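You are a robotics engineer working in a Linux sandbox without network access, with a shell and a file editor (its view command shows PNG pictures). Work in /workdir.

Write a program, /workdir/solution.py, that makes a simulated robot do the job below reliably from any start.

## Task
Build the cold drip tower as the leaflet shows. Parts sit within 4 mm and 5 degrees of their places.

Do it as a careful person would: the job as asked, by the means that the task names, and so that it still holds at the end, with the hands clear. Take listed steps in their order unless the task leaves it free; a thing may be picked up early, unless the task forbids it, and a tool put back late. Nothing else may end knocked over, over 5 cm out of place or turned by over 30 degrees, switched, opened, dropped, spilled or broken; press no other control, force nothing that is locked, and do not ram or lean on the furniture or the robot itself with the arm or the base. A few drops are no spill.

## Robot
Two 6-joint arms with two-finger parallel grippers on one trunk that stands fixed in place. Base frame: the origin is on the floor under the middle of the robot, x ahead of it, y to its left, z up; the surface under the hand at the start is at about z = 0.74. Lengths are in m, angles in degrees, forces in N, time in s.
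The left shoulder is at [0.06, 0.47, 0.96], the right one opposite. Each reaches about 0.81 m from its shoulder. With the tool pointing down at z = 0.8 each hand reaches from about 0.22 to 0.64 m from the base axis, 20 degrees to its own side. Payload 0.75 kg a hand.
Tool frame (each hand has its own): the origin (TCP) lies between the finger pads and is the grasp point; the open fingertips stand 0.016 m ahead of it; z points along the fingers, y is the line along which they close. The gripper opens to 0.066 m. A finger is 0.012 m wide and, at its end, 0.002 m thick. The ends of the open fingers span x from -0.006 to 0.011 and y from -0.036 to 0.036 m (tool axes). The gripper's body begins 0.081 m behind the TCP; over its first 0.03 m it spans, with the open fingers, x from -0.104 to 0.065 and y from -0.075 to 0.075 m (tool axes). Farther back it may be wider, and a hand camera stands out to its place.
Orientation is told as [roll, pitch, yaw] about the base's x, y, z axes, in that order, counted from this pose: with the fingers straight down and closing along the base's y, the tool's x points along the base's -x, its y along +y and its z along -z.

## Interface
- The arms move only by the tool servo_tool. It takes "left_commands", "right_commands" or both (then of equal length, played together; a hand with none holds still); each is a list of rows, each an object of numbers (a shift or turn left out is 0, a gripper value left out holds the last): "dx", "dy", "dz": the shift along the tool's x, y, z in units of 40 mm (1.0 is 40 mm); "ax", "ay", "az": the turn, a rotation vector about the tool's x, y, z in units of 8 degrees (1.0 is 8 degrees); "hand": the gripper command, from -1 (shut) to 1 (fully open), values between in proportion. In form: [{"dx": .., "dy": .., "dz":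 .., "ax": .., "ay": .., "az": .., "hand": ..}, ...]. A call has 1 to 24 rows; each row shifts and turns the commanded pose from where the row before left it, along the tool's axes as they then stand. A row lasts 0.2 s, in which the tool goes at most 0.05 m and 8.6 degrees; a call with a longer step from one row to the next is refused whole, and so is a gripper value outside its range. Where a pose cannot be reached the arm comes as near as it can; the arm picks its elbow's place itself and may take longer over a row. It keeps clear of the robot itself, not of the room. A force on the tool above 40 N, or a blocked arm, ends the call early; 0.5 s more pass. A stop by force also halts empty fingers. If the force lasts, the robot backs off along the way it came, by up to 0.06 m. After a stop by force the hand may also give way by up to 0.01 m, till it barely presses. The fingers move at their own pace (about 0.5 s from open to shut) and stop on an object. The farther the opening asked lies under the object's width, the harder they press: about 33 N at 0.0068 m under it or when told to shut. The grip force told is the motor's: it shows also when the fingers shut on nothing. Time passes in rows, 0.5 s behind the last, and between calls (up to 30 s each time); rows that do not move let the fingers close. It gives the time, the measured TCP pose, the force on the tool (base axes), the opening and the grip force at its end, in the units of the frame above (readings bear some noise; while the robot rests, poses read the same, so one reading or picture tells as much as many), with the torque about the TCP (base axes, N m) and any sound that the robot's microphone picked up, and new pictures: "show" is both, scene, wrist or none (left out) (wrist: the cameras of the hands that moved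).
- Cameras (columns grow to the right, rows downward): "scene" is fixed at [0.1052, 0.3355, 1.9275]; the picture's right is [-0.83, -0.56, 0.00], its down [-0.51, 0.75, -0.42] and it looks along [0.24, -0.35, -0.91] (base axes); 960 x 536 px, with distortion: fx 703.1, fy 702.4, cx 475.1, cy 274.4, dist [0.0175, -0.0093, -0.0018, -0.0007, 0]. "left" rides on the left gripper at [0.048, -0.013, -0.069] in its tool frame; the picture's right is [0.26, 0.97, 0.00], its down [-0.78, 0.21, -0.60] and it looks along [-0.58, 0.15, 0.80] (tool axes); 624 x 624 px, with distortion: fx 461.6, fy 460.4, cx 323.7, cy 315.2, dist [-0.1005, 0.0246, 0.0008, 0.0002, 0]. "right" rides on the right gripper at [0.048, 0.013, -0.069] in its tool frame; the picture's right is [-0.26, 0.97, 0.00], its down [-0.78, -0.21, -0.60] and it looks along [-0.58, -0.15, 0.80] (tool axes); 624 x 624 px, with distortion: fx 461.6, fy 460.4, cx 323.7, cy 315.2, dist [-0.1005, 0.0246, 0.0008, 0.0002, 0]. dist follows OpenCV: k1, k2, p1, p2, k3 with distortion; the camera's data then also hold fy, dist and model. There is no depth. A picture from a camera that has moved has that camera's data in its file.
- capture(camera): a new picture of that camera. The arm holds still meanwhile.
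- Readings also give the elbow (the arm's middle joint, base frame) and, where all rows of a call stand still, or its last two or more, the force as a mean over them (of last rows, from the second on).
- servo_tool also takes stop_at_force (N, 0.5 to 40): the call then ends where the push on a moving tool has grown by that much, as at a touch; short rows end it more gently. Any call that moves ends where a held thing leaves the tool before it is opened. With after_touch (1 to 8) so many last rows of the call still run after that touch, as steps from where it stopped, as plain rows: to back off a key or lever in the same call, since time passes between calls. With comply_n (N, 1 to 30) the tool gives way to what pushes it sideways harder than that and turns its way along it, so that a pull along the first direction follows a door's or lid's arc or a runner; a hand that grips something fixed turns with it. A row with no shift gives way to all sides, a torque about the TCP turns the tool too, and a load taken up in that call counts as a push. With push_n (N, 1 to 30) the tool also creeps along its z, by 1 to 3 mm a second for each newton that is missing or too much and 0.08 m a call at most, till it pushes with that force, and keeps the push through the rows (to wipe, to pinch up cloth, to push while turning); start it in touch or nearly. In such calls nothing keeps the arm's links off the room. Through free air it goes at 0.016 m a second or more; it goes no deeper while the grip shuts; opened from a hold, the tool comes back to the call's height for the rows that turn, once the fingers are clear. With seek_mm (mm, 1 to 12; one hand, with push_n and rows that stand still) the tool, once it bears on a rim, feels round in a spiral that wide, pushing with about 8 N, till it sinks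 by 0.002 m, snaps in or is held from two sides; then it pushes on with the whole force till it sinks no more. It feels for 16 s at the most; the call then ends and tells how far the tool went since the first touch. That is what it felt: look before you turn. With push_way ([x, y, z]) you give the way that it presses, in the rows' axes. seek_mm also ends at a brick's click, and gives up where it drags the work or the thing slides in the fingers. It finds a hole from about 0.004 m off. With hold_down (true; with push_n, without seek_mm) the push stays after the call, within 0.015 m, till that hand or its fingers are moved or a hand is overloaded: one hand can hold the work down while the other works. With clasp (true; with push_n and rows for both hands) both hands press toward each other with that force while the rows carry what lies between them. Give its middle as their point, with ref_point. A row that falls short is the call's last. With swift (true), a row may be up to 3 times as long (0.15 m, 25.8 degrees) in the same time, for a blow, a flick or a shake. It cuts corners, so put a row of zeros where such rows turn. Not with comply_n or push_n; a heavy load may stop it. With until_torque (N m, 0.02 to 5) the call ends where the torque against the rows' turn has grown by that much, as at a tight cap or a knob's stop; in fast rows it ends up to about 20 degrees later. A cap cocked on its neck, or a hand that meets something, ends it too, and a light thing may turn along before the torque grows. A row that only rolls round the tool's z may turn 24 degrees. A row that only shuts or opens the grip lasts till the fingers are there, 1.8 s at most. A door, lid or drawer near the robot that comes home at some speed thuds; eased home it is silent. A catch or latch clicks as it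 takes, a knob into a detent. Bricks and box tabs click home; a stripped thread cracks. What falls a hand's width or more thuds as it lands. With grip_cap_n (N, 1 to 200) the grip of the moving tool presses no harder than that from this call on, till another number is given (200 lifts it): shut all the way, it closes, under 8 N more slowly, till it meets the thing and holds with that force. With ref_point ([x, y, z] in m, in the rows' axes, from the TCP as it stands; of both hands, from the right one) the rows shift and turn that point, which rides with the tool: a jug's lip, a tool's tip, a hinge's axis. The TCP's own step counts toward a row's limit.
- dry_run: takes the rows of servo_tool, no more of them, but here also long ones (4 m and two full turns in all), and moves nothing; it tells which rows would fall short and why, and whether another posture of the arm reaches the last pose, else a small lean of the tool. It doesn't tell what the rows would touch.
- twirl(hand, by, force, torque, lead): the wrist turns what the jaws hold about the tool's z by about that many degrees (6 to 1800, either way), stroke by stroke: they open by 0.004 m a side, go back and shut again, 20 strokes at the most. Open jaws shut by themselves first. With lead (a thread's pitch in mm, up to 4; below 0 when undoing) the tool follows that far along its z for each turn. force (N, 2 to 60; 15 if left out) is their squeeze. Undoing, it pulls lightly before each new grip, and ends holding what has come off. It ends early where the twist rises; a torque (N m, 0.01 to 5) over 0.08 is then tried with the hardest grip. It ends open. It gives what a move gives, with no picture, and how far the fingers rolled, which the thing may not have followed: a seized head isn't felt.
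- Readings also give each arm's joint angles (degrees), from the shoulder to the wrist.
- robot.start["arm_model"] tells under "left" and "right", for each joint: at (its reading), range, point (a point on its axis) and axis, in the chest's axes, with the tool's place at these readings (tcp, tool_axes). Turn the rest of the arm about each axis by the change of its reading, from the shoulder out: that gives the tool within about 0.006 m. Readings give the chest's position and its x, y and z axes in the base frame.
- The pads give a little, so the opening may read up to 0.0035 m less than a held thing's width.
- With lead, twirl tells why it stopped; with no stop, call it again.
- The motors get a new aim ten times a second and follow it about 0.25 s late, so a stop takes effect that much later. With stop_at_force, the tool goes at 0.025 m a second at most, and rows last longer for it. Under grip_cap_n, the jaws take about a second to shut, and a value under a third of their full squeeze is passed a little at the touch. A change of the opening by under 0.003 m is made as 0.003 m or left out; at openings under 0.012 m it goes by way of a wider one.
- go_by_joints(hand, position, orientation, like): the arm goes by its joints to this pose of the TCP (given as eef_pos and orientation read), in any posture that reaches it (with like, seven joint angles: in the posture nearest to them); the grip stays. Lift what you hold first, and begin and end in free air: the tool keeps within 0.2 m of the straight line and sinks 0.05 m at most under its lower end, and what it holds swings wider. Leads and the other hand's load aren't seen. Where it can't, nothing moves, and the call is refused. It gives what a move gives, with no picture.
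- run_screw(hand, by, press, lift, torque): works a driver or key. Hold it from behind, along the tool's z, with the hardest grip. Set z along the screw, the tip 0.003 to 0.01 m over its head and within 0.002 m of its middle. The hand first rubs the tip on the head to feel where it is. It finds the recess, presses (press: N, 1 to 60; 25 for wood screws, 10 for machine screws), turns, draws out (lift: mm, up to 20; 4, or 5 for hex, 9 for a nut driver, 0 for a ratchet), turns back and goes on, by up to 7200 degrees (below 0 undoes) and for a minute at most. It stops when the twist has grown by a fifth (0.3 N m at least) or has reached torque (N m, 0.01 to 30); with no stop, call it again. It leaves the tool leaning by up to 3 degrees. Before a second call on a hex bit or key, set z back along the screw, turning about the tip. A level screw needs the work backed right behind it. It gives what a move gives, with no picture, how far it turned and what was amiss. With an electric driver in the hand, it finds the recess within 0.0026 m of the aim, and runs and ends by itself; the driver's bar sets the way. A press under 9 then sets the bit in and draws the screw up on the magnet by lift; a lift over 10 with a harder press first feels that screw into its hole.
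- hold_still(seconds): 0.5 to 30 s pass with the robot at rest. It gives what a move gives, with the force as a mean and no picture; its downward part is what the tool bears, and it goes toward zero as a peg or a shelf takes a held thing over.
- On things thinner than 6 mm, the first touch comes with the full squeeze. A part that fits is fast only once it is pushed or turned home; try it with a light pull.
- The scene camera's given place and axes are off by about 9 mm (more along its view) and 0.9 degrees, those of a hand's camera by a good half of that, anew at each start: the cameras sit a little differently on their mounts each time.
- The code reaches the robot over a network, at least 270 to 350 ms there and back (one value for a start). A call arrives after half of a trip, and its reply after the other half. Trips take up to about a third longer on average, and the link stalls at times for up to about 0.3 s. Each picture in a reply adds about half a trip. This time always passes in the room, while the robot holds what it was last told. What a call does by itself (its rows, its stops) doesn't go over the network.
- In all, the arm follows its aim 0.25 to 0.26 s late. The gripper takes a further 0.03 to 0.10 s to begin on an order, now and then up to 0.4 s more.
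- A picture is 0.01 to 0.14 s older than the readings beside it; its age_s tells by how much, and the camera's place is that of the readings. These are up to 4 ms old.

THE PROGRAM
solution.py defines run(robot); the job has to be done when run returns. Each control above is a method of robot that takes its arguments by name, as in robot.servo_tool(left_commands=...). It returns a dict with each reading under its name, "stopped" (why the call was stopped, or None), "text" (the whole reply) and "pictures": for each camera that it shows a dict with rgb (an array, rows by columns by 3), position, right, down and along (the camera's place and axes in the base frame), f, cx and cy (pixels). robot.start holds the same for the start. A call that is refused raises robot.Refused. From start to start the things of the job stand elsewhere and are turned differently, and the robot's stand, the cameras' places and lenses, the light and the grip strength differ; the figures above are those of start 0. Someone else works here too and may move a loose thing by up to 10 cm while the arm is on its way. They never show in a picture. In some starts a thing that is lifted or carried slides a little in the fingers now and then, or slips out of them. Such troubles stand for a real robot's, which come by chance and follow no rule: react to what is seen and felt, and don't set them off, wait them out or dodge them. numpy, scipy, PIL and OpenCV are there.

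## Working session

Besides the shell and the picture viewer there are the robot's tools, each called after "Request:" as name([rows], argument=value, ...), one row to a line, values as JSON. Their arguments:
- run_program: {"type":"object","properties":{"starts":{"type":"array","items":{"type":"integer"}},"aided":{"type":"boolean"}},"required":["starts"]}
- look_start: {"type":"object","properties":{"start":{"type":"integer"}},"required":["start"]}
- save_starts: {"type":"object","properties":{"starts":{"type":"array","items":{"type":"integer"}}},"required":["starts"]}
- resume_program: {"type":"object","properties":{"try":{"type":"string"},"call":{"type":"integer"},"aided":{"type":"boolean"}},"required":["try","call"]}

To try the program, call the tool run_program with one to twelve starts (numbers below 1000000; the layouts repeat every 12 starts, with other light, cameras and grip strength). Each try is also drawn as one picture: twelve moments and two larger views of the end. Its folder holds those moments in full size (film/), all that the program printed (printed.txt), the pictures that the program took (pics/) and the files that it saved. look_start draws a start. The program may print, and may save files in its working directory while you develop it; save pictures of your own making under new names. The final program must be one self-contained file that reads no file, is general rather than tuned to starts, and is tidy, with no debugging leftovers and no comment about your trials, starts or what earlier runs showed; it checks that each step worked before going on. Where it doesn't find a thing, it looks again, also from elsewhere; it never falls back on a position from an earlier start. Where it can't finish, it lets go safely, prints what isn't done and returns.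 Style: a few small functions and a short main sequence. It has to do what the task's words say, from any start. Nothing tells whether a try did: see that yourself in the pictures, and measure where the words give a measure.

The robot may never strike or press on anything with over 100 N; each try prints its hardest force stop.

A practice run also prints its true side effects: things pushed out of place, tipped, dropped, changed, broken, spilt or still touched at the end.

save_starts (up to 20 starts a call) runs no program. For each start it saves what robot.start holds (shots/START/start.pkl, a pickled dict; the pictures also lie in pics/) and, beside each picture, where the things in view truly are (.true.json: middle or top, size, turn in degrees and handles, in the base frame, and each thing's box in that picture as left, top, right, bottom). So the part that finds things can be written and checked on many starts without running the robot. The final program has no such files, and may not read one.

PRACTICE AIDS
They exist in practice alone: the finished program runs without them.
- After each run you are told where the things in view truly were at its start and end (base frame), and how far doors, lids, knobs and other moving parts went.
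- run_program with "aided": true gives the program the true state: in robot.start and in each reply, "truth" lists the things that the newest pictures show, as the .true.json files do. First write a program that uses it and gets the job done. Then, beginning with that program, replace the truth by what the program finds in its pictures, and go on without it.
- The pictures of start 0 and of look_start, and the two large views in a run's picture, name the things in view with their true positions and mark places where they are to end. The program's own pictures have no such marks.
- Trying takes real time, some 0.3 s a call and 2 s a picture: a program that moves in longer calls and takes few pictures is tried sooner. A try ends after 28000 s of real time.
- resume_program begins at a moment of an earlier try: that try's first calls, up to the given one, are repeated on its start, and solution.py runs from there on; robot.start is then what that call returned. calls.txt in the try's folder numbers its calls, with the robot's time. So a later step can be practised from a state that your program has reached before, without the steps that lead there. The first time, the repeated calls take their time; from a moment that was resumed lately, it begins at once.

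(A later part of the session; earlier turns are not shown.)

Request:
run_program(starts=[88,89,90,91,92,93,94,95,96,97,98,99])

```text
start 88: the program ran to its end; ended at 990 s after 485 calls; force stops 0; side effects: none; picture: runs/026_start88/film.png
truly, at the start (base frame, m): tower base middle [0.524, -0.029, 0.758], turned -85.0 degrees; walnut pillar middle [0.564, 0.349, 0.815], turned 95.0 degrees; walnut pillar middle [0.569, 0.293, 0.815], turned 95.0 degrees; walnut pillar middle [0.573, 0.238, 0.815], turned 95.0 degrees; walnut pillar middle [0.62, 0.354, 0.815], turned 95.0 degrees; walnut pillar middle [0.625, 0.298, 0.815], turned 95.0 degrees; walnut pillar middle [0.629, 0.242, 0.815], turned 95.0 degrees; walnut shelf middle [0.362, 0.154, 0.746], turned -93.0 degrees; walnut shelf middle [0.427, 0.329, 0.746], turned 18.0 degrees; glass carafe middle [0.403, -0.183, 0.782], turned -94.0 degrees; grounds chamber middle [0.308, -0.2, 0.778], turned 169.0 degrees; white filter middle [0.529, -0.373, 0.774], turned 70.0 degrees; water flask middle [0.533, -0.203, 0.785], turned -166.0 degrees; flask lid middle [0.646, -0.328, 0.755], turned -140.0 degrees
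truly, at the end (base frame, m): tower base middle [0.524, -0.029, 0.758], turned -85.0 degrees; walnut pillar middle [0.488, 0.024, 0.825], turned 85.0 degrees; walnut pillar middle [0.589, -0.023, 0.937], turned -5.0 degrees; walnut pillar middle [0.589, -0.023, 0.825], turned 11.0 degrees; walnut pillar middle [0.487, 0.024, 0.937], turned 70.0 degrees; walnut pillar middle [0.498, -0.087, 0.937], turned 25.0 degrees; walnut pillar middle [0.498, -0.087, 0.825], turned 10.0 degrees; walnut shelf middle [0.541, -0.028, 0.98], turned -85.0 degrees; walnut shelf middle [0.515, -0.016, 0.868], turned 35.0 degrees; glass carafe middle [0.525, -0.029, 0.804], turned -89.0 degrees; grounds chamber middle [0.524, -0.029, 0.9], turned 84.0 degrees; white filter middle [0.524, -0.029, 0.914], turned 76.0 degrees; water flask middle [0.525, -0.029, 1.019], turned -115.0 degrees; flask lid middle [0.524, -0.028, 1.072], turned -59.0 degrees; roast sign middle [0.545, -0.615, 0.813], turned 0.0 degrees; black-labelled bean jar middle [0.465, -0.695, 0.775], turned -90.0 degrees
Setback: the carafe is not where it was.
The tower is built.

start 89: the program ran to its end; ended at 1160 s after 575 calls; force stops 0; side effects: none; picture: runs/026_start89/film.png
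truly, at the start (base frame, m): tower base middle [0.488, -0.114, 0.758], turned -91.0 degrees; walnut pillar middle [0.496, 0.218, 0.815], turned 95.0 degrees; walnut pillar middle [0.5, 0.162, 0.815], turned 95.0 degrees; walnut pillar middle [0.505, 0.106, 0.815], turned 95.0 degrees; walnut pillar middle [0.551, 0.223, 0.815], turned 95.0 degrees; walnut pillar middle [0.556, 0.167, 0.815], turned 95.0 degrees; walnut pillar middle [0.561, 0.111, 0.815], turned 95.0 degrees; walnut shelf middle [0.356, 0.065, 0.746], turned -90.0 degrees; walnut shelf middle [0.359, 0.241, 0.746], turned -167.0 degrees; glass carafe middle [0.323, -0.294, 0.782], turned 83.0 degrees; grounds chamber middle [0.358, -0.425, 0.778], turned 75.0 degrees; white filter middle [0.617, -0.396, 0.774], turned 136.0 degrees; water flask middle [0.445, -0.274, 0.785], turned 19.0 degrees; flask lid middle [0.504, -0.388, 0.755], turned -120.0 degrees; door lever middle [0.764, 0.611, 1.021], turned to -0.0 degrees (shut 0.0, open 40.0); roast sign middle [0.495, -0.715, 0.813], turned 0.0 degrees
truly, at the end (base frame, m): tower base middle [0.488, -0.114, 0.758], turned -91.0 degrees; walnut pillar middle [0.455, -0.169, 0.825], turned 63.0 degrees; walnut pillar middle [0.552, -0.114, 0.937], turned 34.0 degrees; walnut pillar middle [0.552, -0.114, 0.825], turned 50.0 degrees; walnut pillar middle [0.457, -0.058, 0.825], turned 79.0 degrees; walnut pillar middle [0.456, -0.169, 0.937], turned 34.0 degrees; walnut pillar middle [0.457, -0.058, 0.937], turned 93.0 degrees; walnut shelf middle [0.504, -0.115, 0.868], turned -91.0 degrees; walnut shelf middle [0.48, -0.128, 0.98], turned 149.0 degrees; glass carafe middle [0.488, -0.114, 0.804], turned 96.0 degrees; grounds chamber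 middle [0.488, -0.115, 0.9], turned 103.0 degrees; white filter middle [0.489, -0.114, 0.914], turned 179.0 degrees; water flask middle [0.489, -0.114, 1.019], turned 32.0 degrees; flask lid middle [0.489, -0.114, 1.071], turned -46.0 degrees; roast sign middle [0.495, -0.715, 0.813], turned 0.0 degrees; sign holder middle [0.495, -0.715, 0.751], turned 0.0 degrees
truly, parts that move: door lever turns from 0 (shut) to 40 (open) degrees: -0 at the start, -0 to -0 on the way, -0 at the end
The tower is built.

start 90: the program ran to its end; ended at 873 s after 419 calls; force stops 0; side effects: none; picture: runs/026_start90/film.png
truly, at the start (base frame, m): tower base middle [0.421, -0.074, 0.758], turned -98.0 degrees; walnut pillar middle [0.503, 0.286, 0.815], turned 96.0 degrees; walnut pillar middle [0.509, 0.23, 0.815], turned 96.0 degrees; walnut pillar middle [0.515, 0.175, 0.815], turned 96.0 degrees; walnut pillar middle [0.559, 0.292, 0.815], turned 96.0 degrees; walnut pillar middle [0.565, 0.237, 0.815], turned 96.0 degrees; walnut pillar middle [0.571, 0.181, 0.815], turned 96.0 degrees; walnut shelf middle [0.389, 0.109, 0.746], turned -91.0 degrees; walnut shelf middle [0.35, 0.288, 0.746], turned 32.0 degrees; glass carafe middle [0.405, -0.425, 0.782], turned -1.0 degrees; grounds chamber middle [0.381, -0.305, 0.778], turned -172.0 degrees; white filter middle [0.498, -0.369, 0.774], turned -37.0 degrees; water flask middle [0.511, -0.238, 0.785], turned -16.0 degrees; flask lid middle [0.643, -0.344, 0.755], turned -116.0 degrees; door lever middle [0.764, 0.661, 1.021], turned to -0.0 degrees (shut 0.0, open 40.0); tower leaflet middle [0.729, -0.075, 0.873], turned -90.0 degrees
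truly, at the end (base frame, m): tower base middle [0.421, -0.074, 0.758], turned -98.0 degrees; walnut pillar middle [0.382, -0.125, 0.825], turned 75.0 degrees; walnut pillar middle [0.397, -0.015, 0.825], turned 75.0 degrees; walnut pillar middle [0.485, -0.083, 0.937], turned 0.0 degrees; walnut pillar middle [0.485, -0.083, 0.825], turned 90.0 degrees; walnut pillar middle [0.397, -0.015, 0.937], turned 75.0 degrees; walnut pillar middle [0.382, -0.126, 0.937], turned 30.0 degrees; walnut shelf middle [0.438, -0.076, 0.868], turned -98.0 degrees; walnut shelf middle [0.437, -0.077, 0.98], turned -98.0 degrees; glass carafe middle [0.421, -0.075, 0.804], turned 37.0 degrees; grounds chamber middle [0.422, -0.074, 0.9], turned -149.0 degrees; white filter middle [0.422, -0.075, 0.914], turned 2.0 degrees; water flask middle [0.421, -0.075, 1.019], turned 8.0 degrees; flask lid middle [0.421, -0.076, 1.072], turned -78.0 degrees; roast sign middle [0.495, -0.665, 0.813], turned 0.0 degrees; black-labelled bean jar middle [0.415, -0.745, 0.775], turned -90.0 degrees
truly, parts that move: door lever turns from 0 (shut) to 40 (open) degrees: -0 at the start, -0 to -0 on the way, -0 at the end; light switch rocker turns from -7 (shut) to 7 (open) degrees: 7 at the start, 7 to 7 on the way, 7 at the end
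The tower is built.

start 91: the program ran to its end; ended at 885 s after 429 calls; force stops 0; side effects: none; picture: runs/026_start91/film.png
truly, at the start (base frame, m): tower base middle [0.464, 0.02, 0.758], turned -108.0 degrees; walnut pillar middle [0.493, 0.338, 0.815], turned 105.0 degrees; walnut pillar middle [0.507, 0.283, 0.815], turned 105.0 degrees; walnut pillar middle [0.521, 0.229, 0.815], turned 105.0 degrees; walnut pillar middle [0.547, 0.352, 0.815], turned 105.0 degrees; walnut pillar middle [0.561, 0.297, 0.815], turned 105.0 degrees; walnut pillar middle [0.575, 0.243, 0.815], turned 105.0 degrees; walnut shelf middle [0.356, 0.215, 0.746], turned -90.0 degrees; walnut shelf middle [0.325, 0.366, 0.746], turned 178.0 degrees; glass carafe middle [0.303, -0.017, 0.782], turned -2.0 degrees; grounds chamber middle [0.284, -0.156, 0.778], turned 71.0 degrees; white filter middle [0.41, -0.169, 0.774], turned -30.0 degrees; water flask middle [0.482, -0.29, 0.785], turned -5.0 degrees; flask lid middle [0.611, -0.258, 0.755], turned -116.0 degrees
truly, at the end (base frame, m): tower base middle [0.464, 0.02, 0.758], turned -108.0 degrees; walnut pillar middle [0.525, 0.001, 0.825], turned 103.0 degrees; walnut pillar middle [0.417, -0.023, 0.825], turned 87.0 degrees; walnut pillar middle [0.451, 0.083, 0.825], turned 86.0 degrees; walnut pillar middle [0.417, -0.023, 0.937], turned 71.0 degrees; walnut pillar middle [0.451, 0.082, 0.937], turned 72.0 degrees; walnut pillar middle [0.525, 0.001, 0.937], turned 28.0 degrees; walnut shelf middle [0.479, 0.016, 0.868], turned -108.0 degrees; walnut shelf middle [0.461, 0.036, 0.98], turned 12.0 degrees; glass carafe middle [0.464, 0.02, 0.804], turned 10.0 degrees; grounds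 chamber middle [0.463, 0.02, 0.9], turned -6.0 degrees; white filter middle [0.465, 0.02, 0.914], turned -48.0 degrees; water flask middle [0.465, 0.019, 1.019], turned 112.0 degrees; flask lid middle [0.465, 0.02, 1.072], turned -43.0 degrees; roast sign middle [0.495, -0.565, 0.813], turned 0.0 degrees; black-labelled bean jar middle [0.415, -0.645, 0.775], turned -90.0 degrees
The tower is built.

start 92: the program ran to its end; ended at 926 s after 422 calls; force stops 0; side effects: none; picture: runs/026_start92/film.png
truly, at the start (base frame, m): tower base middle [0.499, 0.026, 0.758], turned -104.0 degrees; walnut pillar middle [0.498, 0.405, 0.815], turned 73.0 degrees; walnut pillar middle [0.482, 0.351, 0.815], turned 73.0 degrees; walnut pillar middle [0.466, 0.297, 0.815], turned 73.0 degrees; walnut pillar middle [0.552, 0.389, 0.815], turned 73.0 degrees; walnut pillar middle [0.536, 0.335, 0.815], turned 73.0 degrees; walnut pillar middle [0.52, 0.281, 0.815], turned 73.0 degrees; walnut shelf middle [0.343, 0.231, 0.746], turned -85.0 degrees; walnut shelf middle [0.326, 0.403, 0.746], turned 9.0 degrees; glass carafe middle [0.396, -0.279, 0.782], turned 20.0 degrees; grounds chamber middle [0.3, -0.313, 0.778], turned 84.0 degrees; white filter middle [0.371, -0.123, 0.774], turned 22.0 degrees; water flask middle [0.312, -0.014, 0.785], turned 108.0 degrees; flask lid middle [0.573, -0.261, 0.755], turned 75.0 degrees; peg board middle [0.509, 0.343, 0.751], turned -107.0 degrees; tower leaflet middle [0.717, 0.022, 0.873], turned -90.0 degrees
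truly, at the end (base frame, m): tower base middle [0.499, 0.026, 0.758], turned -104.0 degrees; walnut pillar middle [0.481, 0.088, 0.825], turned 59.0 degrees; walnut pillar middle [0.561, 0.01, 0.937], turned 74.0 degrees; walnut pillar middle [0.481, 0.088, 0.937], turned 44.0 degrees; walnut pillar middle [0.455, -0.02, 0.937], turned 29.0 degrees; walnut shelf middle [0.495, 0.042, 0.98], turned 16.0 degrees; water flask middle [0.499, 0.026, 1.019], turned 154.0 degrees; flask lid middle [0.499, 0.026, 1.071], turned 151.0 degrees; roast sign middle [0.495, -0.565, 0.813], turned 0.0 degrees; black-labelled bean jar middle [0.415, -0.645, 0.775], turned -90.0 degrees; sign holder middle [0.495, -0.565, 0.751], turned 0.0 degrees; green-labelled bean jar middle [0.495, -0.645, 0.775], turned -90.0 degrees; yellow-labelled bean jar middle [0.415, -0.715, 0.775], turned -90.0 degrees; red-labelled bean jar middle [0.495, -0.715, 0.775], turned -90.0 degrees; brown-labelled bean jar middle [0.575, -0.645, 0.775], turned -90.0 degrees; peg board middle [0.508, 0.343, 0.751], turned -107.0 degrees
truly, parts that move: light switch rocker turns from -7 (shut) to 7 (open) degrees: 7 at the start, 7 to 7 on the way, 7 at the end
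The tower is built.

start 93: the program ran to its end; ended at 869 s after 418 calls; force stops 0; side effects: none; picture: runs/026_start93/film.png
truly, at the start (base frame, m): tower base middle [0.5, -0.008, 0.758], turned -94.0 degrees; walnut pillar middle [0.574, 0.306, 0.815], turned 91.0 degrees; walnut pillar middle [0.575, 0.25, 0.815], turned 91.0 degrees; walnut pillar middle [0.577, 0.194, 0.815], turned 91.0 degrees; walnut pillar middle [0.63, 0.307, 0.815], turned 91.0 degrees; walnut pillar middle [0.631, 0.251, 0.815], turned 91.0 degrees; walnut pillar middle [0.633, 0.195, 0.815], turned 91.0 degrees; walnut shelf middle [0.368, 0.176, 0.746], turned -99.0 degrees; walnut shelf middle [0.422, 0.369, 0.746], turned 31.0 degrees; glass carafe middle [0.323, -0.142, 0.782], turned -11.0 degrees; grounds chamber middle [0.312, -0.039, 0.778], turned 5.0 degrees; white filter middle [0.654, -0.279, 0.774], turned 33.0 degrees; water flask middle [0.461, -0.186, 0.785], turned 46.0 degrees; flask lid middle [0.419, -0.345, 0.755], turned 16.0 degrees
truly, at the end (base frame, m): tower base middle [0.5, -0.008, 0.758], turned -94.0 degrees; walnut pillar middle [0.564, -0.013, 0.825], turned 86.0 degrees; walnut pillar middle [0.565, -0.013, 0.937], turned -2.0 degrees; walnut pillar middle [0.472, 0.049, 0.825], turned 87.0 degrees; walnut pillar middle [0.465, -0.062, 0.825], turned 57.0 degrees; walnut pillar middle [0.466, -0.062, 0.937], turned 72.0 degrees; walnut pillar middle [0.472, 0.049, 0.937], turned 74.0 degrees; walnut shelf middle [0.517, -0.009, 0.868], turned -94.0 degrees; walnut shelf middle [0.517, -0.01, 0.98], turned -93.0 degrees; glass carafe middle [0.5, -0.009, 0.804], turned -14.0 degrees; grounds chamber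 middle [0.501, -0.007, 0.9], turned 30.0 degrees; white filter middle [0.502, -0.007, 0.914], turned 59.0 degrees; water flask middle [0.501, -0.009, 1.019], turned 87.0 degrees; flask lid middle [0.5, -0.009, 1.071], turned 117.0 degrees; roast sign middle [0.545, -0.615, 0.813], turned 0.0 degrees; black-labelled bean jar middle [0.465, -0.695, 0.775], turned -90.0 degrees
truly, parts that move: light switch rocker turns from -7 (shut) to 7 (open) degrees: 7 at the start, 7 to 7 on the way, 7 at the end
The tower is built.

start 94: the program ran to its end; ended at 928 s after 466 calls; force stops 0; side effects: none; picture: runs/026_start94/film.png
truly, at the start (base frame, m): tower base middle [0.473, 0.031, 0.758], turned -96.0 degrees; walnut pillar middle [0.493, 0.399, 0.815], turned 90.0 degrees; walnut pillar middle [0.494, 0.343, 0.815], turned 90.0 degrees; walnut pillar middle [0.494, 0.287, 0.815], turned 90.0 degrees; walnut pillar middle [0.549, 0.4, 0.815], turned 90.0 degrees; walnut pillar middle [0.55, 0.344, 0.815], turned 90.0 degrees; walnut pillar middle [0.55, 0.288, 0.815], turned 90.0 degrees; walnut shelf middle [0.373, 0.223, 0.746], turned -85.0 degrees; walnut shelf middle [0.337, 0.398, 0.746], turned -162.0 degrees; glass carafe middle [0.303, -0.18, 0.782], turned 91.0 degrees; grounds chamber middle [0.409, -0.289, 0.778], turned 155.0 degrees; white filter middle [0.315, -0.3, 0.774], turned -174.0 degrees; water flask middle [0.437, -0.165, 0.785], turned 5.0 degrees; flask lid middle [0.299, -0.01, 0.755], turned 124.0 degrees; peg board middle [0.522, 0.344, 0.751], turned -90.0 degrees; tower leaflet middle [0.709, 0.06, 0.873], turned -93.0 degrees
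truly, at the end (base frame, m): tower base middle [0.473, 0.031, 0.758], turned -96.0 degrees; walnut pillar middle [0.435, -0.02, 0.825], turned 77.0 degrees; walnut pillar middle [0.435, -0.02, 0.937], turned 55.0 degrees; walnut pillar middle [0.537, 0.024, 0.825], turned 40.0 degrees; walnut pillar middle [0.537, 0.024, 0.937], turned 89.0 degrees; walnut pillar middle [0.446, 0.09, 0.937], turned 54.0 degrees; walnut pillar middle [0.447, 0.09, 0.825], turned 84.0 degrees; walnut shelf middle [0.489, 0.03, 0.868], turned -96.0 degrees; walnut shelf middle [0.466, 0.046, 0.98], turned 24.0 degrees; glass carafe middle [0.473, 0.032, 0.804], turned 55.0 degrees; grounds chamber middle [0.473, 0.031, 0.9], turned 123.0 degrees; white filter middle [0.473, 0.03, 0.914], turned 121.0 degrees; water flask middle [0.473, 0.032, 1.019], turned -77.0 degrees; flask lid middle [0.473, 0.032, 1.072], turned 178.0 degrees; roast sign middle [0.495, -0.565, 0.813], turned 0.0 degrees; black-labelled bean jar middle [0.415, -0.645, 0.775], turned -90.0 degrees
truly, parts that move: light switch rocker turns from -7 (shut) to 7 (open) degrees: 7 at the start, 7 to 7 on the way, 7 at the end
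The tower is built.

start 95: the program ran to its end; ended at 1501 s after 709 calls; force stops 0; side effects: none; picture: runs/026_start95/film.png
truly, at the start (base frame, m): tower base middle [0.449, -0.112, 0.758], turned -92.0 degrees; walnut pillar middle [0.498, 0.192, 0.815], turned 93.0 degrees; walnut pillar middle [0.501, 0.136, 0.815], turned 93.0 degrees; walnut pillar middle [0.503, 0.08, 0.815], turned 93.0 degrees; walnut pillar middle [0.554, 0.195, 0.815], turned 93.0 degrees; walnut pillar middle [0.557, 0.139, 0.815], turned 93.0 degrees; walnut pillar middle [0.559, 0.083, 0.815], turned 93.0 degrees; walnut shelf middle [0.354, 0.072, 0.746], turned -90.0 degrees; walnut shelf middle [0.362, 0.256, 0.746], turned -121.0 degrees; glass carafe middle [0.299, -0.286, 0.782], turned -151.0 degrees; grounds chamber middle [0.286, -0.388, 0.778], turned 82.0 degrees; white filter middle [0.466, -0.475, 0.774], turned 106.0 degrees; water flask middle [0.522, -0.317, 0.785], turned -64.0 degrees; flask lid middle [0.71, -0.427, 0.755], turned 132.0 degrees; peg board middle [0.529, 0.137, 0.751], turned -87.0 degrees; tower leaflet middle [0.703, -0.114, 0.873], turned -92.0 degrees
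truly, at the end (base frame, m): tower base middle [0.449, -0.112, 0.758], turned -92.0 degrees; walnut pillar middle [0.419, -0.055, 0.825], turned 68.0 degrees; walnut pillar middle [0.415, -0.166, 0.825], turned 46.0 degrees; walnut pillar middle [0.514, -0.114, 0.825], turned 152.0 degrees; walnut pillar middle [0.514, -0.114, 0.937], turned 61.0 degrees; walnut pillar middle [0.418, -0.055, 0.937], turned 65.0 degrees; walnut pillar middle [0.416, -0.166, 0.937], turned 61.0 degrees; walnut shelf middle [0.465, -0.113, 0.868], turned -92.0 degrees; walnut shelf middle [0.465, -0.112, 0.98], turned -92.0 degrees; glass carafe middle [0.449, -0.111, 0.804], turned -137.0 degrees; grounds chamber middle [0.45, -0.111, 0.9], turned -177.0 degrees; white filter middle [0.45, -0.111, 0.914], turned 149.0 degrees; water flask middle [0.449, -0.113, 1.019], turned -35.0 degrees; flask lid middle [0.448, -0.112, 1.072], turned 175.0 degrees; roast sign middle [0.495, -0.715, 0.813], turned 0.0 degrees; sign holder middle [0.495, -0.715, 0.751], turned 0.0 degrees
truly, parts that move: door lever turns from 0 (shut) to 40 (open) degrees: -0 at the start, -0 to -0 on the way, -0 at the end
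Setback: the pillar has slipped in the left hand.
Setback: the chamber is not where it was.
Setback: the chamber has slipped in the right hand.
Setback: the chamber has slipped in the right hand.
The tower is built.

start 96: the program ran to its end; ended at 1071 s after 533 calls; force stops 0; side effects: none; picture: runs/026_start96/film.png
truly, at the start (base frame, m): tower base middle [0.539, -0.124, 0.758], turned -87.0 degrees; walnut pillar middle [0.529, 0.209, 0.815], turned 90.0 degrees; walnut pillar middle [0.529, 0.153, 0.815], turned 90.0 degrees; walnut pillar middle [0.529, 0.097, 0.815], turned 90.0 degrees; walnut pillar middle [0.585, 0.209, 0.815], turned 90.0 degrees; walnut pillar middle [0.585, 0.153, 0.815], turned 90.0 degrees; walnut pillar middle [0.585, 0.097, 0.815], turned 90.0 degrees; walnut shelf middle [0.423, 0.058, 0.746], turned -90.0 degrees; walnut shelf middle [0.417, 0.22, 0.746], turned -96.0 degrees; glass carafe middle [0.359, -0.215, 0.782], turned 69.0 degrees; grounds chamber middle [0.678, -0.412, 0.778], turned -134.0 degrees; white filter middle [0.456, -0.286, 0.774], turned -9.0 degrees; water flask middle [0.575, -0.275, 0.785], turned 90.0 degrees; flask lid middle [0.505, -0.438, 0.755], turned -12.0 degrees; tower leaflet middle [0.741, -0.08, 0.873], turned -90.0 degrees
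truly, at the end (base frame, m): tower base middle [0.539, -0.124, 0.758], turned -87.0 degrees; walnut pillar middle [0.51, -0.18, 0.825], turned 34.0 degrees; walnut pillar middle [0.603, -0.12, 0.825], turned 48.0 degrees; walnut pillar middle [0.504, -0.07, 0.825], turned 94.0 degrees; walnut pillar middle [0.603, -0.12, 0.937], turned 47.0 degrees; walnut pillar middle [0.504, -0.071, 0.937], turned 97.0 degrees; walnut pillar middle [0.51, -0.18, 0.937], turned 33.0 degrees; walnut shelf middle [0.555, -0.123, 0.868], turned -87.0 degrees; walnut shelf middle [0.555, -0.122, 0.98], turned -86.0 degrees; glass carafe middle [0.538, -0.124, 0.804], turned 58.0 degrees; grounds chamber middle [0.538, -0.123, 0.9], turned -101.0 degrees; white filter middle [0.539, -0.123, 0.914], turned -6.0 degrees; water flask middle [0.539, -0.122, 1.019], turned 109.0 degrees; flask lid middle [0.538, -0.122, 1.072], turned -20.0 degrees; roast sign middle [0.545, -0.715, 0.813], turned 0.0 degrees; black-labelled bean jar middle [0.465, -0.795, 0.775], turned -90.0 degrees
truly, parts that move: light switch rocker turns from -7 (shut) to 7 (open) degrees: 7 at the start, 7 to 7 on the way, 7 at the end
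The tower is built.

start 97: the program ran to its end; ended at 1115 s after 504 calls; force stops 0; side effects: none; picture: runs/026_start97/film.png
truly, at the start (base frame, m): tower base middle [0.405, -0.064, 0.758], turned -94.0 degrees; walnut pillar middle [0.391, 0.287, 0.815], turned 86.0 degrees; walnut pillar middle [0.387, 0.231, 0.815], turned 86.0 degrees; walnut pillar middle [0.383, 0.175, 0.815], turned 86.0 degrees; walnut pillar middle [0.447, 0.282, 0.815], turned 86.0 degrees; walnut pillar middle [0.443, 0.227, 0.815], turned 86.0 degrees; walnut pillar middle [0.438, 0.171, 0.815], turned 86.0 degrees; walnut shelf middle [0.27, 0.119, 0.746], turned -91.0 degrees; walnut shelf middle [0.248, 0.294, 0.746], turned -30.0 degrees; glass carafe middle [0.225, -0.265, 0.782], turned -79.0 degrees; grounds chamber middle [0.21, -0.038, 0.778], turned 33.0 degrees; water flask middle [0.431, -0.244, 0.785], turned 28.0 degrees; flask lid middle [0.518, -0.402, 0.755], turned -158.0 degrees; roast sign middle [0.395, -0.665, 0.813], turned 0.0 degrees; peg board middle [0.415, 0.229, 0.751], turned -94.0 degrees; sign holder middle [0.395, -0.665, 0.751], turned 0.0 degrees
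truly, at the end (base frame, m): tower base middle [0.405, -0.064, 0.758], turned -94.0 degrees; walnut pillar middle [0.369, -0.117, 0.825], turned 81.0 degrees; walnut pillar middle [0.377, -0.007, 0.825], turned 81.0 degrees; walnut pillar middle [0.377, -0.007, 0.937], turned 82.0 degrees; walnut pillar middle [0.469, -0.069, 0.825], turned 97.0 degrees; walnut pillar middle [0.369, -0.117, 0.937], turned 126.0 degrees; walnut pillar middle [0.469, -0.068, 0.937], turned 141.0 degrees; walnut shelf middle [0.398, -0.049, 0.868], turned 26.0 degrees; walnut shelf middle [0.398, -0.049, 0.98], turned 26.0 degrees; glass carafe middle [0.405, -0.064, 0.804], turned -36.0 degrees; grounds chamber middle [0.404, -0.064, 0.9], turned -92.0 degrees; white filter middle [0.404, -0.064, 0.914], turned 164.0 degrees; water flask middle [0.405, -0.064, 1.019], turned 53.0 degrees; flask lid middle [0.406, -0.064, 1.071], turned -87.0 degrees; roast sign middle [0.395, -0.665, 0.813], turned 0.0 degrees; sign holder middle [0.395, -0.665, 0.751], turned 0.0 degrees
truly, parts that move: door lever turns from 0 (shut) to 40 (open) degrees: -0 at the start, -0 to -0 on the way, -0 at the end; light switch rocker turns from -7 (shut) to 7 (open) degrees: 7 at the start, 7 to 7 on the way, 7 at the end
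Setback: the carafe is not where it was.
Setback: not to be seen: pillar.
The tower is built.

start 98: the program ran to its end; ended at 1140 s after 546 calls; force stops 0; side effects: none; picture: runs/026_start98/film.png
truly, at the start (base frame, m): tower base middle [0.47, -0.183, 0.758], turned -72.0 degrees; walnut pillar middle [0.517, 0.155, 0.815], turned 88.0 degrees; walnut pillar middle [0.516, 0.099, 0.815], turned 88.0 degrees; walnut pillar middle [0.514, 0.043, 0.815], turned 88.0 degrees; walnut pillar middle [0.573, 0.154, 0.815], turned 88.0 degrees; walnut pillar middle [0.572, 0.098, 0.815], turned 88.0 degrees; walnut pillar middle [0.57, 0.042, 0.815], turned 88.0 degrees; walnut shelf middle [0.388, 0.023, 0.746], turned -81.0 degrees; walnut shelf middle [0.363, 0.204, 0.746], turned -72.0 degrees; glass carafe middle [0.296, -0.221, 0.782], turned 101.0 degrees; grounds chamber middle [0.315, -0.126, 0.778], turned 98.0 degrees; white filter middle [0.445, -0.524, 0.774], turned -59.0 degrees; water flask middle [0.383, -0.368, 0.785], turned -175.0 degrees; flask lid middle [0.511, -0.409, 0.755], turned -83.0 degrees; door lever middle [0.764, 0.561, 1.021], turned to -0.0 degrees (shut 0.0, open 40.0); tower leaflet middle [0.715, -0.206, 0.873], turned -90.0 degrees
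truly, at the end (base frame, m): tower base middle [0.47, -0.183, 0.758], turned -72.0 degrees; walnut pillar middle [0.457, -0.245, 0.825], turned 31.0 degrees; walnut pillar middle [0.532, -0.163, 0.825], turned 32.0 degrees; walnut pillar middle [0.423, -0.14, 0.825], turned 47.0 degrees; walnut pillar middle [0.423, -0.14, 0.937], turned 92.0 degrees; walnut pillar middle [0.456, -0.245, 0.937], turned 32.0 degrees; walnut pillar middle [0.532, -0.163, 0.937], turned 35.0 degrees; walnut shelf middle [0.486, -0.177, 0.868], turned -72.0 degrees; walnut shelf middle [0.486, -0.178, 0.98], turned -72.0 degrees; glass carafe middle [0.47, -0.183, 0.804], turned 89.0 degrees; grounds chamber middle [0.471, -0.182, 0.9], turned 72.0 degrees; white filter middle [0.47, -0.182, 0.914], turned -11.0 degrees; water flask middle [0.47, -0.183, 1.019], turned -157.0 degrees; flask lid middle [0.47, -0.183, 1.072], turned -34.0 degrees; roast sign middle [0.495, -0.765, 0.813], turned 0.0 degrees; door lever middle [0.764, 0.561, 1.021], turned to -0.0 degrees (shut 0.0, open 40.0)
truly, parts that move: door lever turns from 0 (shut) to 40 (open) degrees: -0 at the start, -0 to -0 on the way, -0 at the end
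The tower is built.

start 99: the program ran to its end; ended at 1061 s after 507 calls; force stops 0; side effects: none; picture: runs/026_start99/film.png
truly, at the start (base frame, m): tower base middle [0.484, 0.028, 0.758], turned -72.0 degrees; walnut pillar middle [0.528, 0.307, 0.815], turned 87.0 degrees; walnut pillar middle [0.525, 0.251, 0.815], turned 87.0 degrees; walnut pillar middle [0.522, 0.195, 0.815], turned 87.0 degrees; walnut pillar middle [0.584, 0.304, 0.815], turned 87.0 degrees; walnut pillar middle [0.581, 0.249, 0.815], turned 87.0 degrees; walnut pillar middle [0.578, 0.193, 0.815], turned 87.0 degrees; walnut shelf middle [0.347, 0.235, 0.746], turned -103.0 degrees; walnut shelf middle [0.335, 0.422, 0.746], turned -70.0 degrees; glass carafe middle [0.319, -0.096, 0.782], turned 3.0 degrees; grounds chamber middle [0.304, -0.286, 0.778], turned -31.0 degrees; white filter middle [0.3, 0.048, 0.774], turned -41.0 degrees; water flask middle [0.565, -0.305, 0.785], turned -178.0 degrees; flask lid middle [0.464, -0.246, 0.755], turned -54.0 degrees; tower leaflet middle [0.719, 0.045, 0.873], turned -90.0 degrees; door lever middle [0.764, 0.761, 1.021], turned to -0.0 degrees (shut 0.0, open 40.0)
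truly, at the end (base frame, m): tower base middle [0.484, 0.028, 0.758], turned -72.0 degrees; walnut pillar middle [0.545, 0.048, 0.825], turned 89.0 degrees; walnut pillar middle [0.437, 0.071, 0.825], turned 88.0 degrees; walnut pillar middle [0.546, 0.048, 0.937], turned 76.0 degrees; walnut pillar middle [0.47, -0.035, 0.825], turned 59.0 degrees; walnut pillar middle [0.47, -0.035, 0.937], turned 75.0 degrees; walnut pillar middle [0.437, 0.072, 0.937], turned 81.0 degrees; walnut shelf middle [0.5, 0.033, 0.98], turned -73.0 degrees; walnut shelf middle [0.481, 0.012, 0.868], turned 168.0 degrees; glass carafe middle [0.485, 0.028, 0.804], turned 19.0 degrees; grounds chamber middle [0.484, 0.028, 0.9], turned -119.0 degrees; white filter middle [0.485, 0.028, 0.914], turned 7.0 degrees; water flask middle [0.484, 0.029, 1.019], turned -71.0 degrees; flask lid middle [0.484, 0.03, 1.072], turned 52.0 degrees; roast sign middle [0.495, -0.565, 0.813], turned 0.0 degrees; black-labelled bean jar middle [0.415, -0.645, 0.775], turned -90.0 degrees
truly, parts that move: door lever turns from 0 (shut) to 40 (open) degrees: -0 at the start, -0 to -0 on the way, -0 at the end
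Setback: the shelf is not where it was.
The tower is built.
```

```bash
cd /workdir && md5sum solution.py && ls runs | tail -30 && ls runs/026_start92 runs/026_start92/film && cat runs/026_start92/printed.txt | tail -40
```

```text
914af4fff1332df234f2d498676108de  solution.py
023_start74
023_start75
024_start10
024_start70
024_start75
024_start8
025_start76
025_start77
025_start78
025_start79
025_start80
025_start81
025_start82
025_start83
025_start84
025_start85
025_start86
025_start87
026_start88
026_start89
026_start90
026_start91
026_start92
026_start93
026_start94
026_start95
026_start96
026_start97
026_start98
026_start99
runs/026_start92:
calls.txt
film
film.png
pics
printed.txt
solution.py

runs/026_start92/film:
00_0s.png
01_25s.png
02_81s.png
03_113s.png
04_176s.png
05_227s.png
06_307s.png
07_384s.png
08_482s.png
09_599s.png
10_781s.png
11_926s.png
The tower is built.
```

View /workdir/runs/026_start92/film.png

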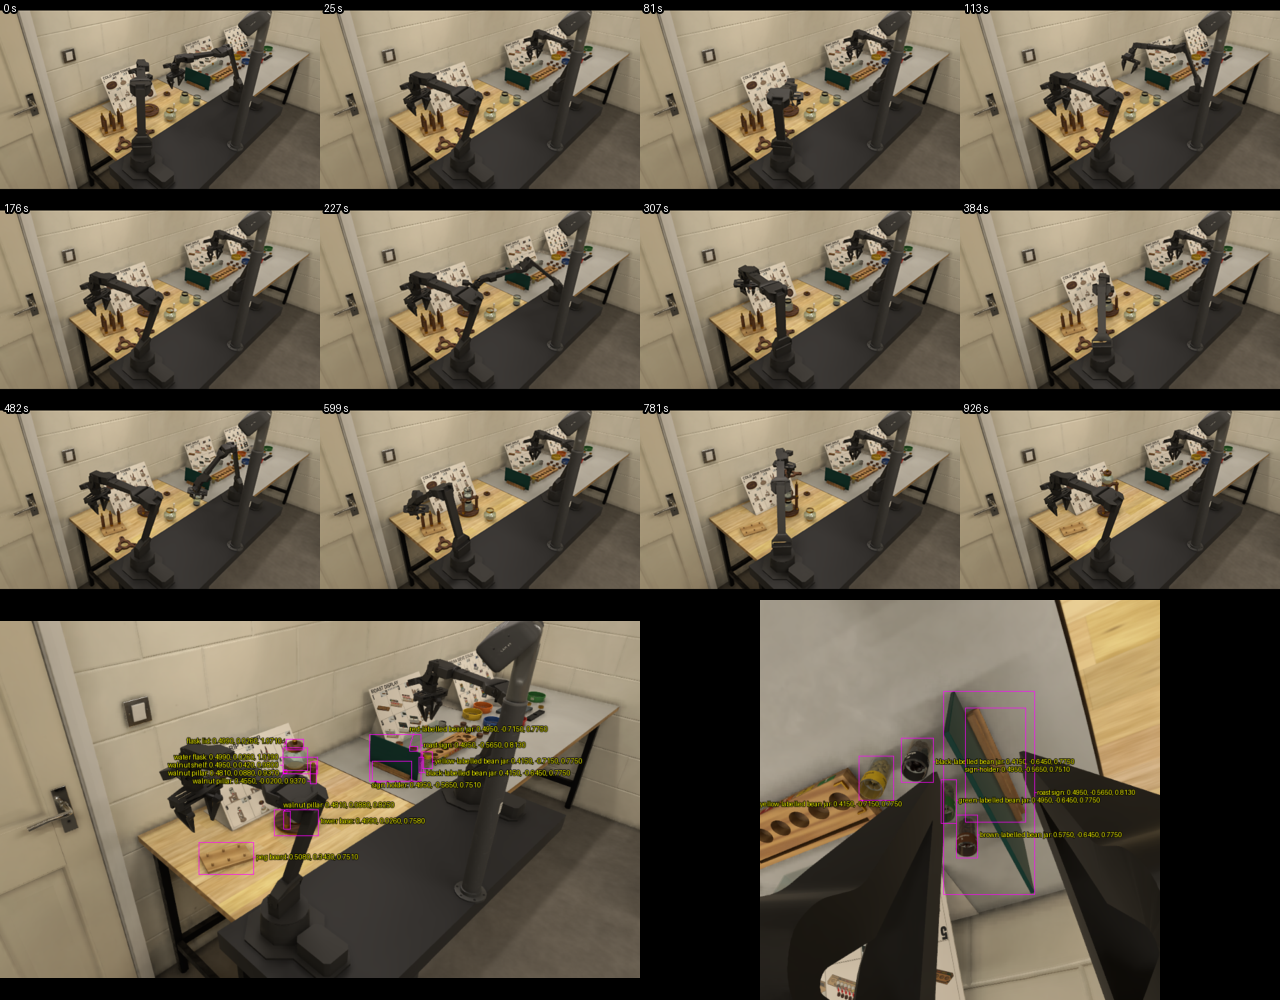

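```bash
cd /workdir && ls runs/026_start92/pics | grep png | tail -30; tail -15 runs/026_start92/calls.txt | cut -c1-160; for s in 88 89 90 91 92 93 94 95 96 97 98 99; do echo "== $s"; cat runs/026_start$s/printed.txt; cmp runs/026_start$s/solution.py solution.py; done
```

```text
326_left.png
332_left.png
337_left.png
343_left.png
347_left.png
353_left.png
355_left.png
364_left.png
367_left.png
372_left.png
376_left.png
381_left.png
383_left.png
388_left.png
393_left.png
400_left.png
402_left.png
406_left.png
411_left.png
413_left.png
422_left.png
427_left.png
430_left.png
434_left.png
441_right.png
443_right.png
450_right.png
454_right.png
461_right.png
466_right.png
408 899.4 s servo_tool
409 900.0 s capture
410 903.2 s servo_tool
411 904.4 s servo_tool
412 905.5 s servo_tool
413 906.7 s servo_tool
414 908.8 s servo_tool
415 910.5 s servo_tool
416 911.0 s capture
417 913.6 s servo_tool
418 915.9 s servo_tool
419 917.8 s servo_tool
420 918.2 s capture
421 924.4 s servo_tool
422 925.6 s go_by_joints
== 88
Setback: the carafe is not where it was.
The tower is built.
== 89
The tower is built.
== 90
The tower is built.
== 91
The tower is built.
== 92
The tower is built.
== 93
The tower is built.
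== 94
The tower is built.
== 95
Setback: the pillar has slipped in the left hand.
Setback: the chamber is not where it was.
Setback: the chamber has slipped in the right hand.
Setback: the chamber has slipped in the right hand.
The tower is built.
== 96
The tower is built.
== 97
Setback: the carafe is not where it was.
Setback: not to be seen: pillar.
The tower is built.
== 98
The tower is built.
== 99
Setback: the shelf is not where it was.
The tower is built.
```

View /workdir/runs/026_start95/film.png

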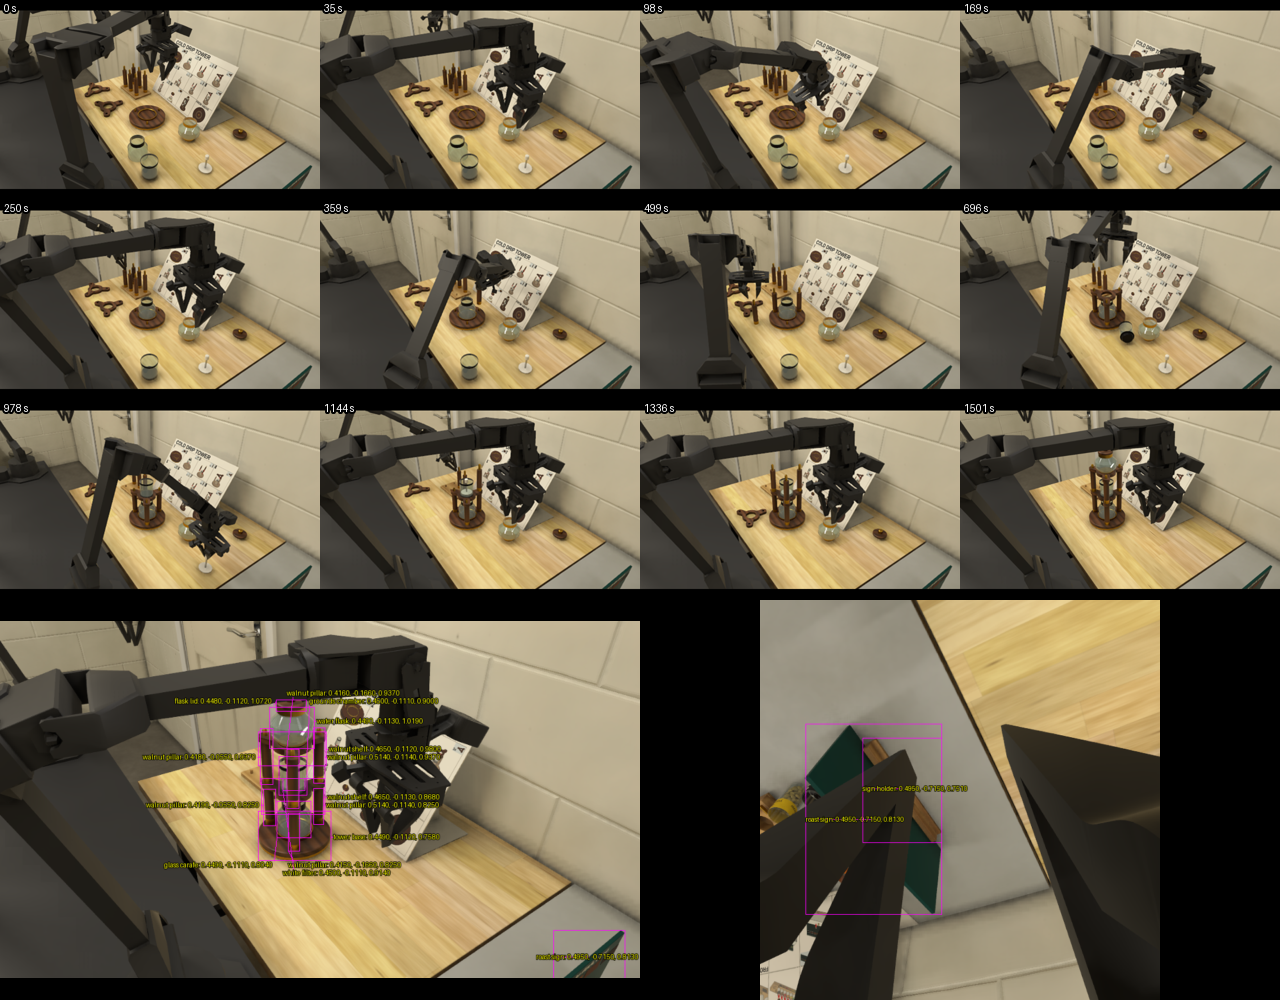

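```bash
cd /workdir && ls runs/026_start95/film && python3 - <<'E'
from PIL import Image
import glob
d='runs/026_start92/pics/'
names=['402_left.png','422_left.png','434_left.png','450_right.png','461_right.png','466_right.png']
W=Image.new('RGB',(624*3,624*2))
for i,n in enumerate(names):
    W.paste(Image.open(d+n).convert('RGB'),((i%3)*624,(i//3)*624))
W.save('/tmp/s92_end.png')
f=sorted(glob.glob('runs/026_start92/film/*.png'))
ims=[Image.open(x).convert('RGB') for x in f[-3:]]
print(ims[0].size)
w,h=ims[0].size
W=Image.new('RGB',(1500,700))
for i,im in enumerate(ims):
    W.paste(im.crop((int(w*.36),int(h*.25),int(w*.56),int(h*.75))).resize((500,700),Image.LANCZOS),(i*500,0))
W.save('/tmp/s92_film.png')
f=sorted(glob.glob('runs/026_start95/film/*.png'))
im=Image.open(f[7]).convert('RGB'); w,h=im.size
im.crop((int(w*.3),int(h*.3),int(w*.75),int(h*.95))).resize((1000,810),Image.LANCZOS).save('/tmp/s95_mid.png')
E
grep -n -i -E "thud|sound|left the|leaves|stopped" runs/026_start95/calls.txt | head
```

```text
00_0s.png
01_35s.png
02_98s.png
03_169s.png
04_250s.png
05_359s.png
06_499s.png
07_696s.png
08_978s.png
09_1144s.png
10_1336s.png
11_1501s.png
(640, 400)
```

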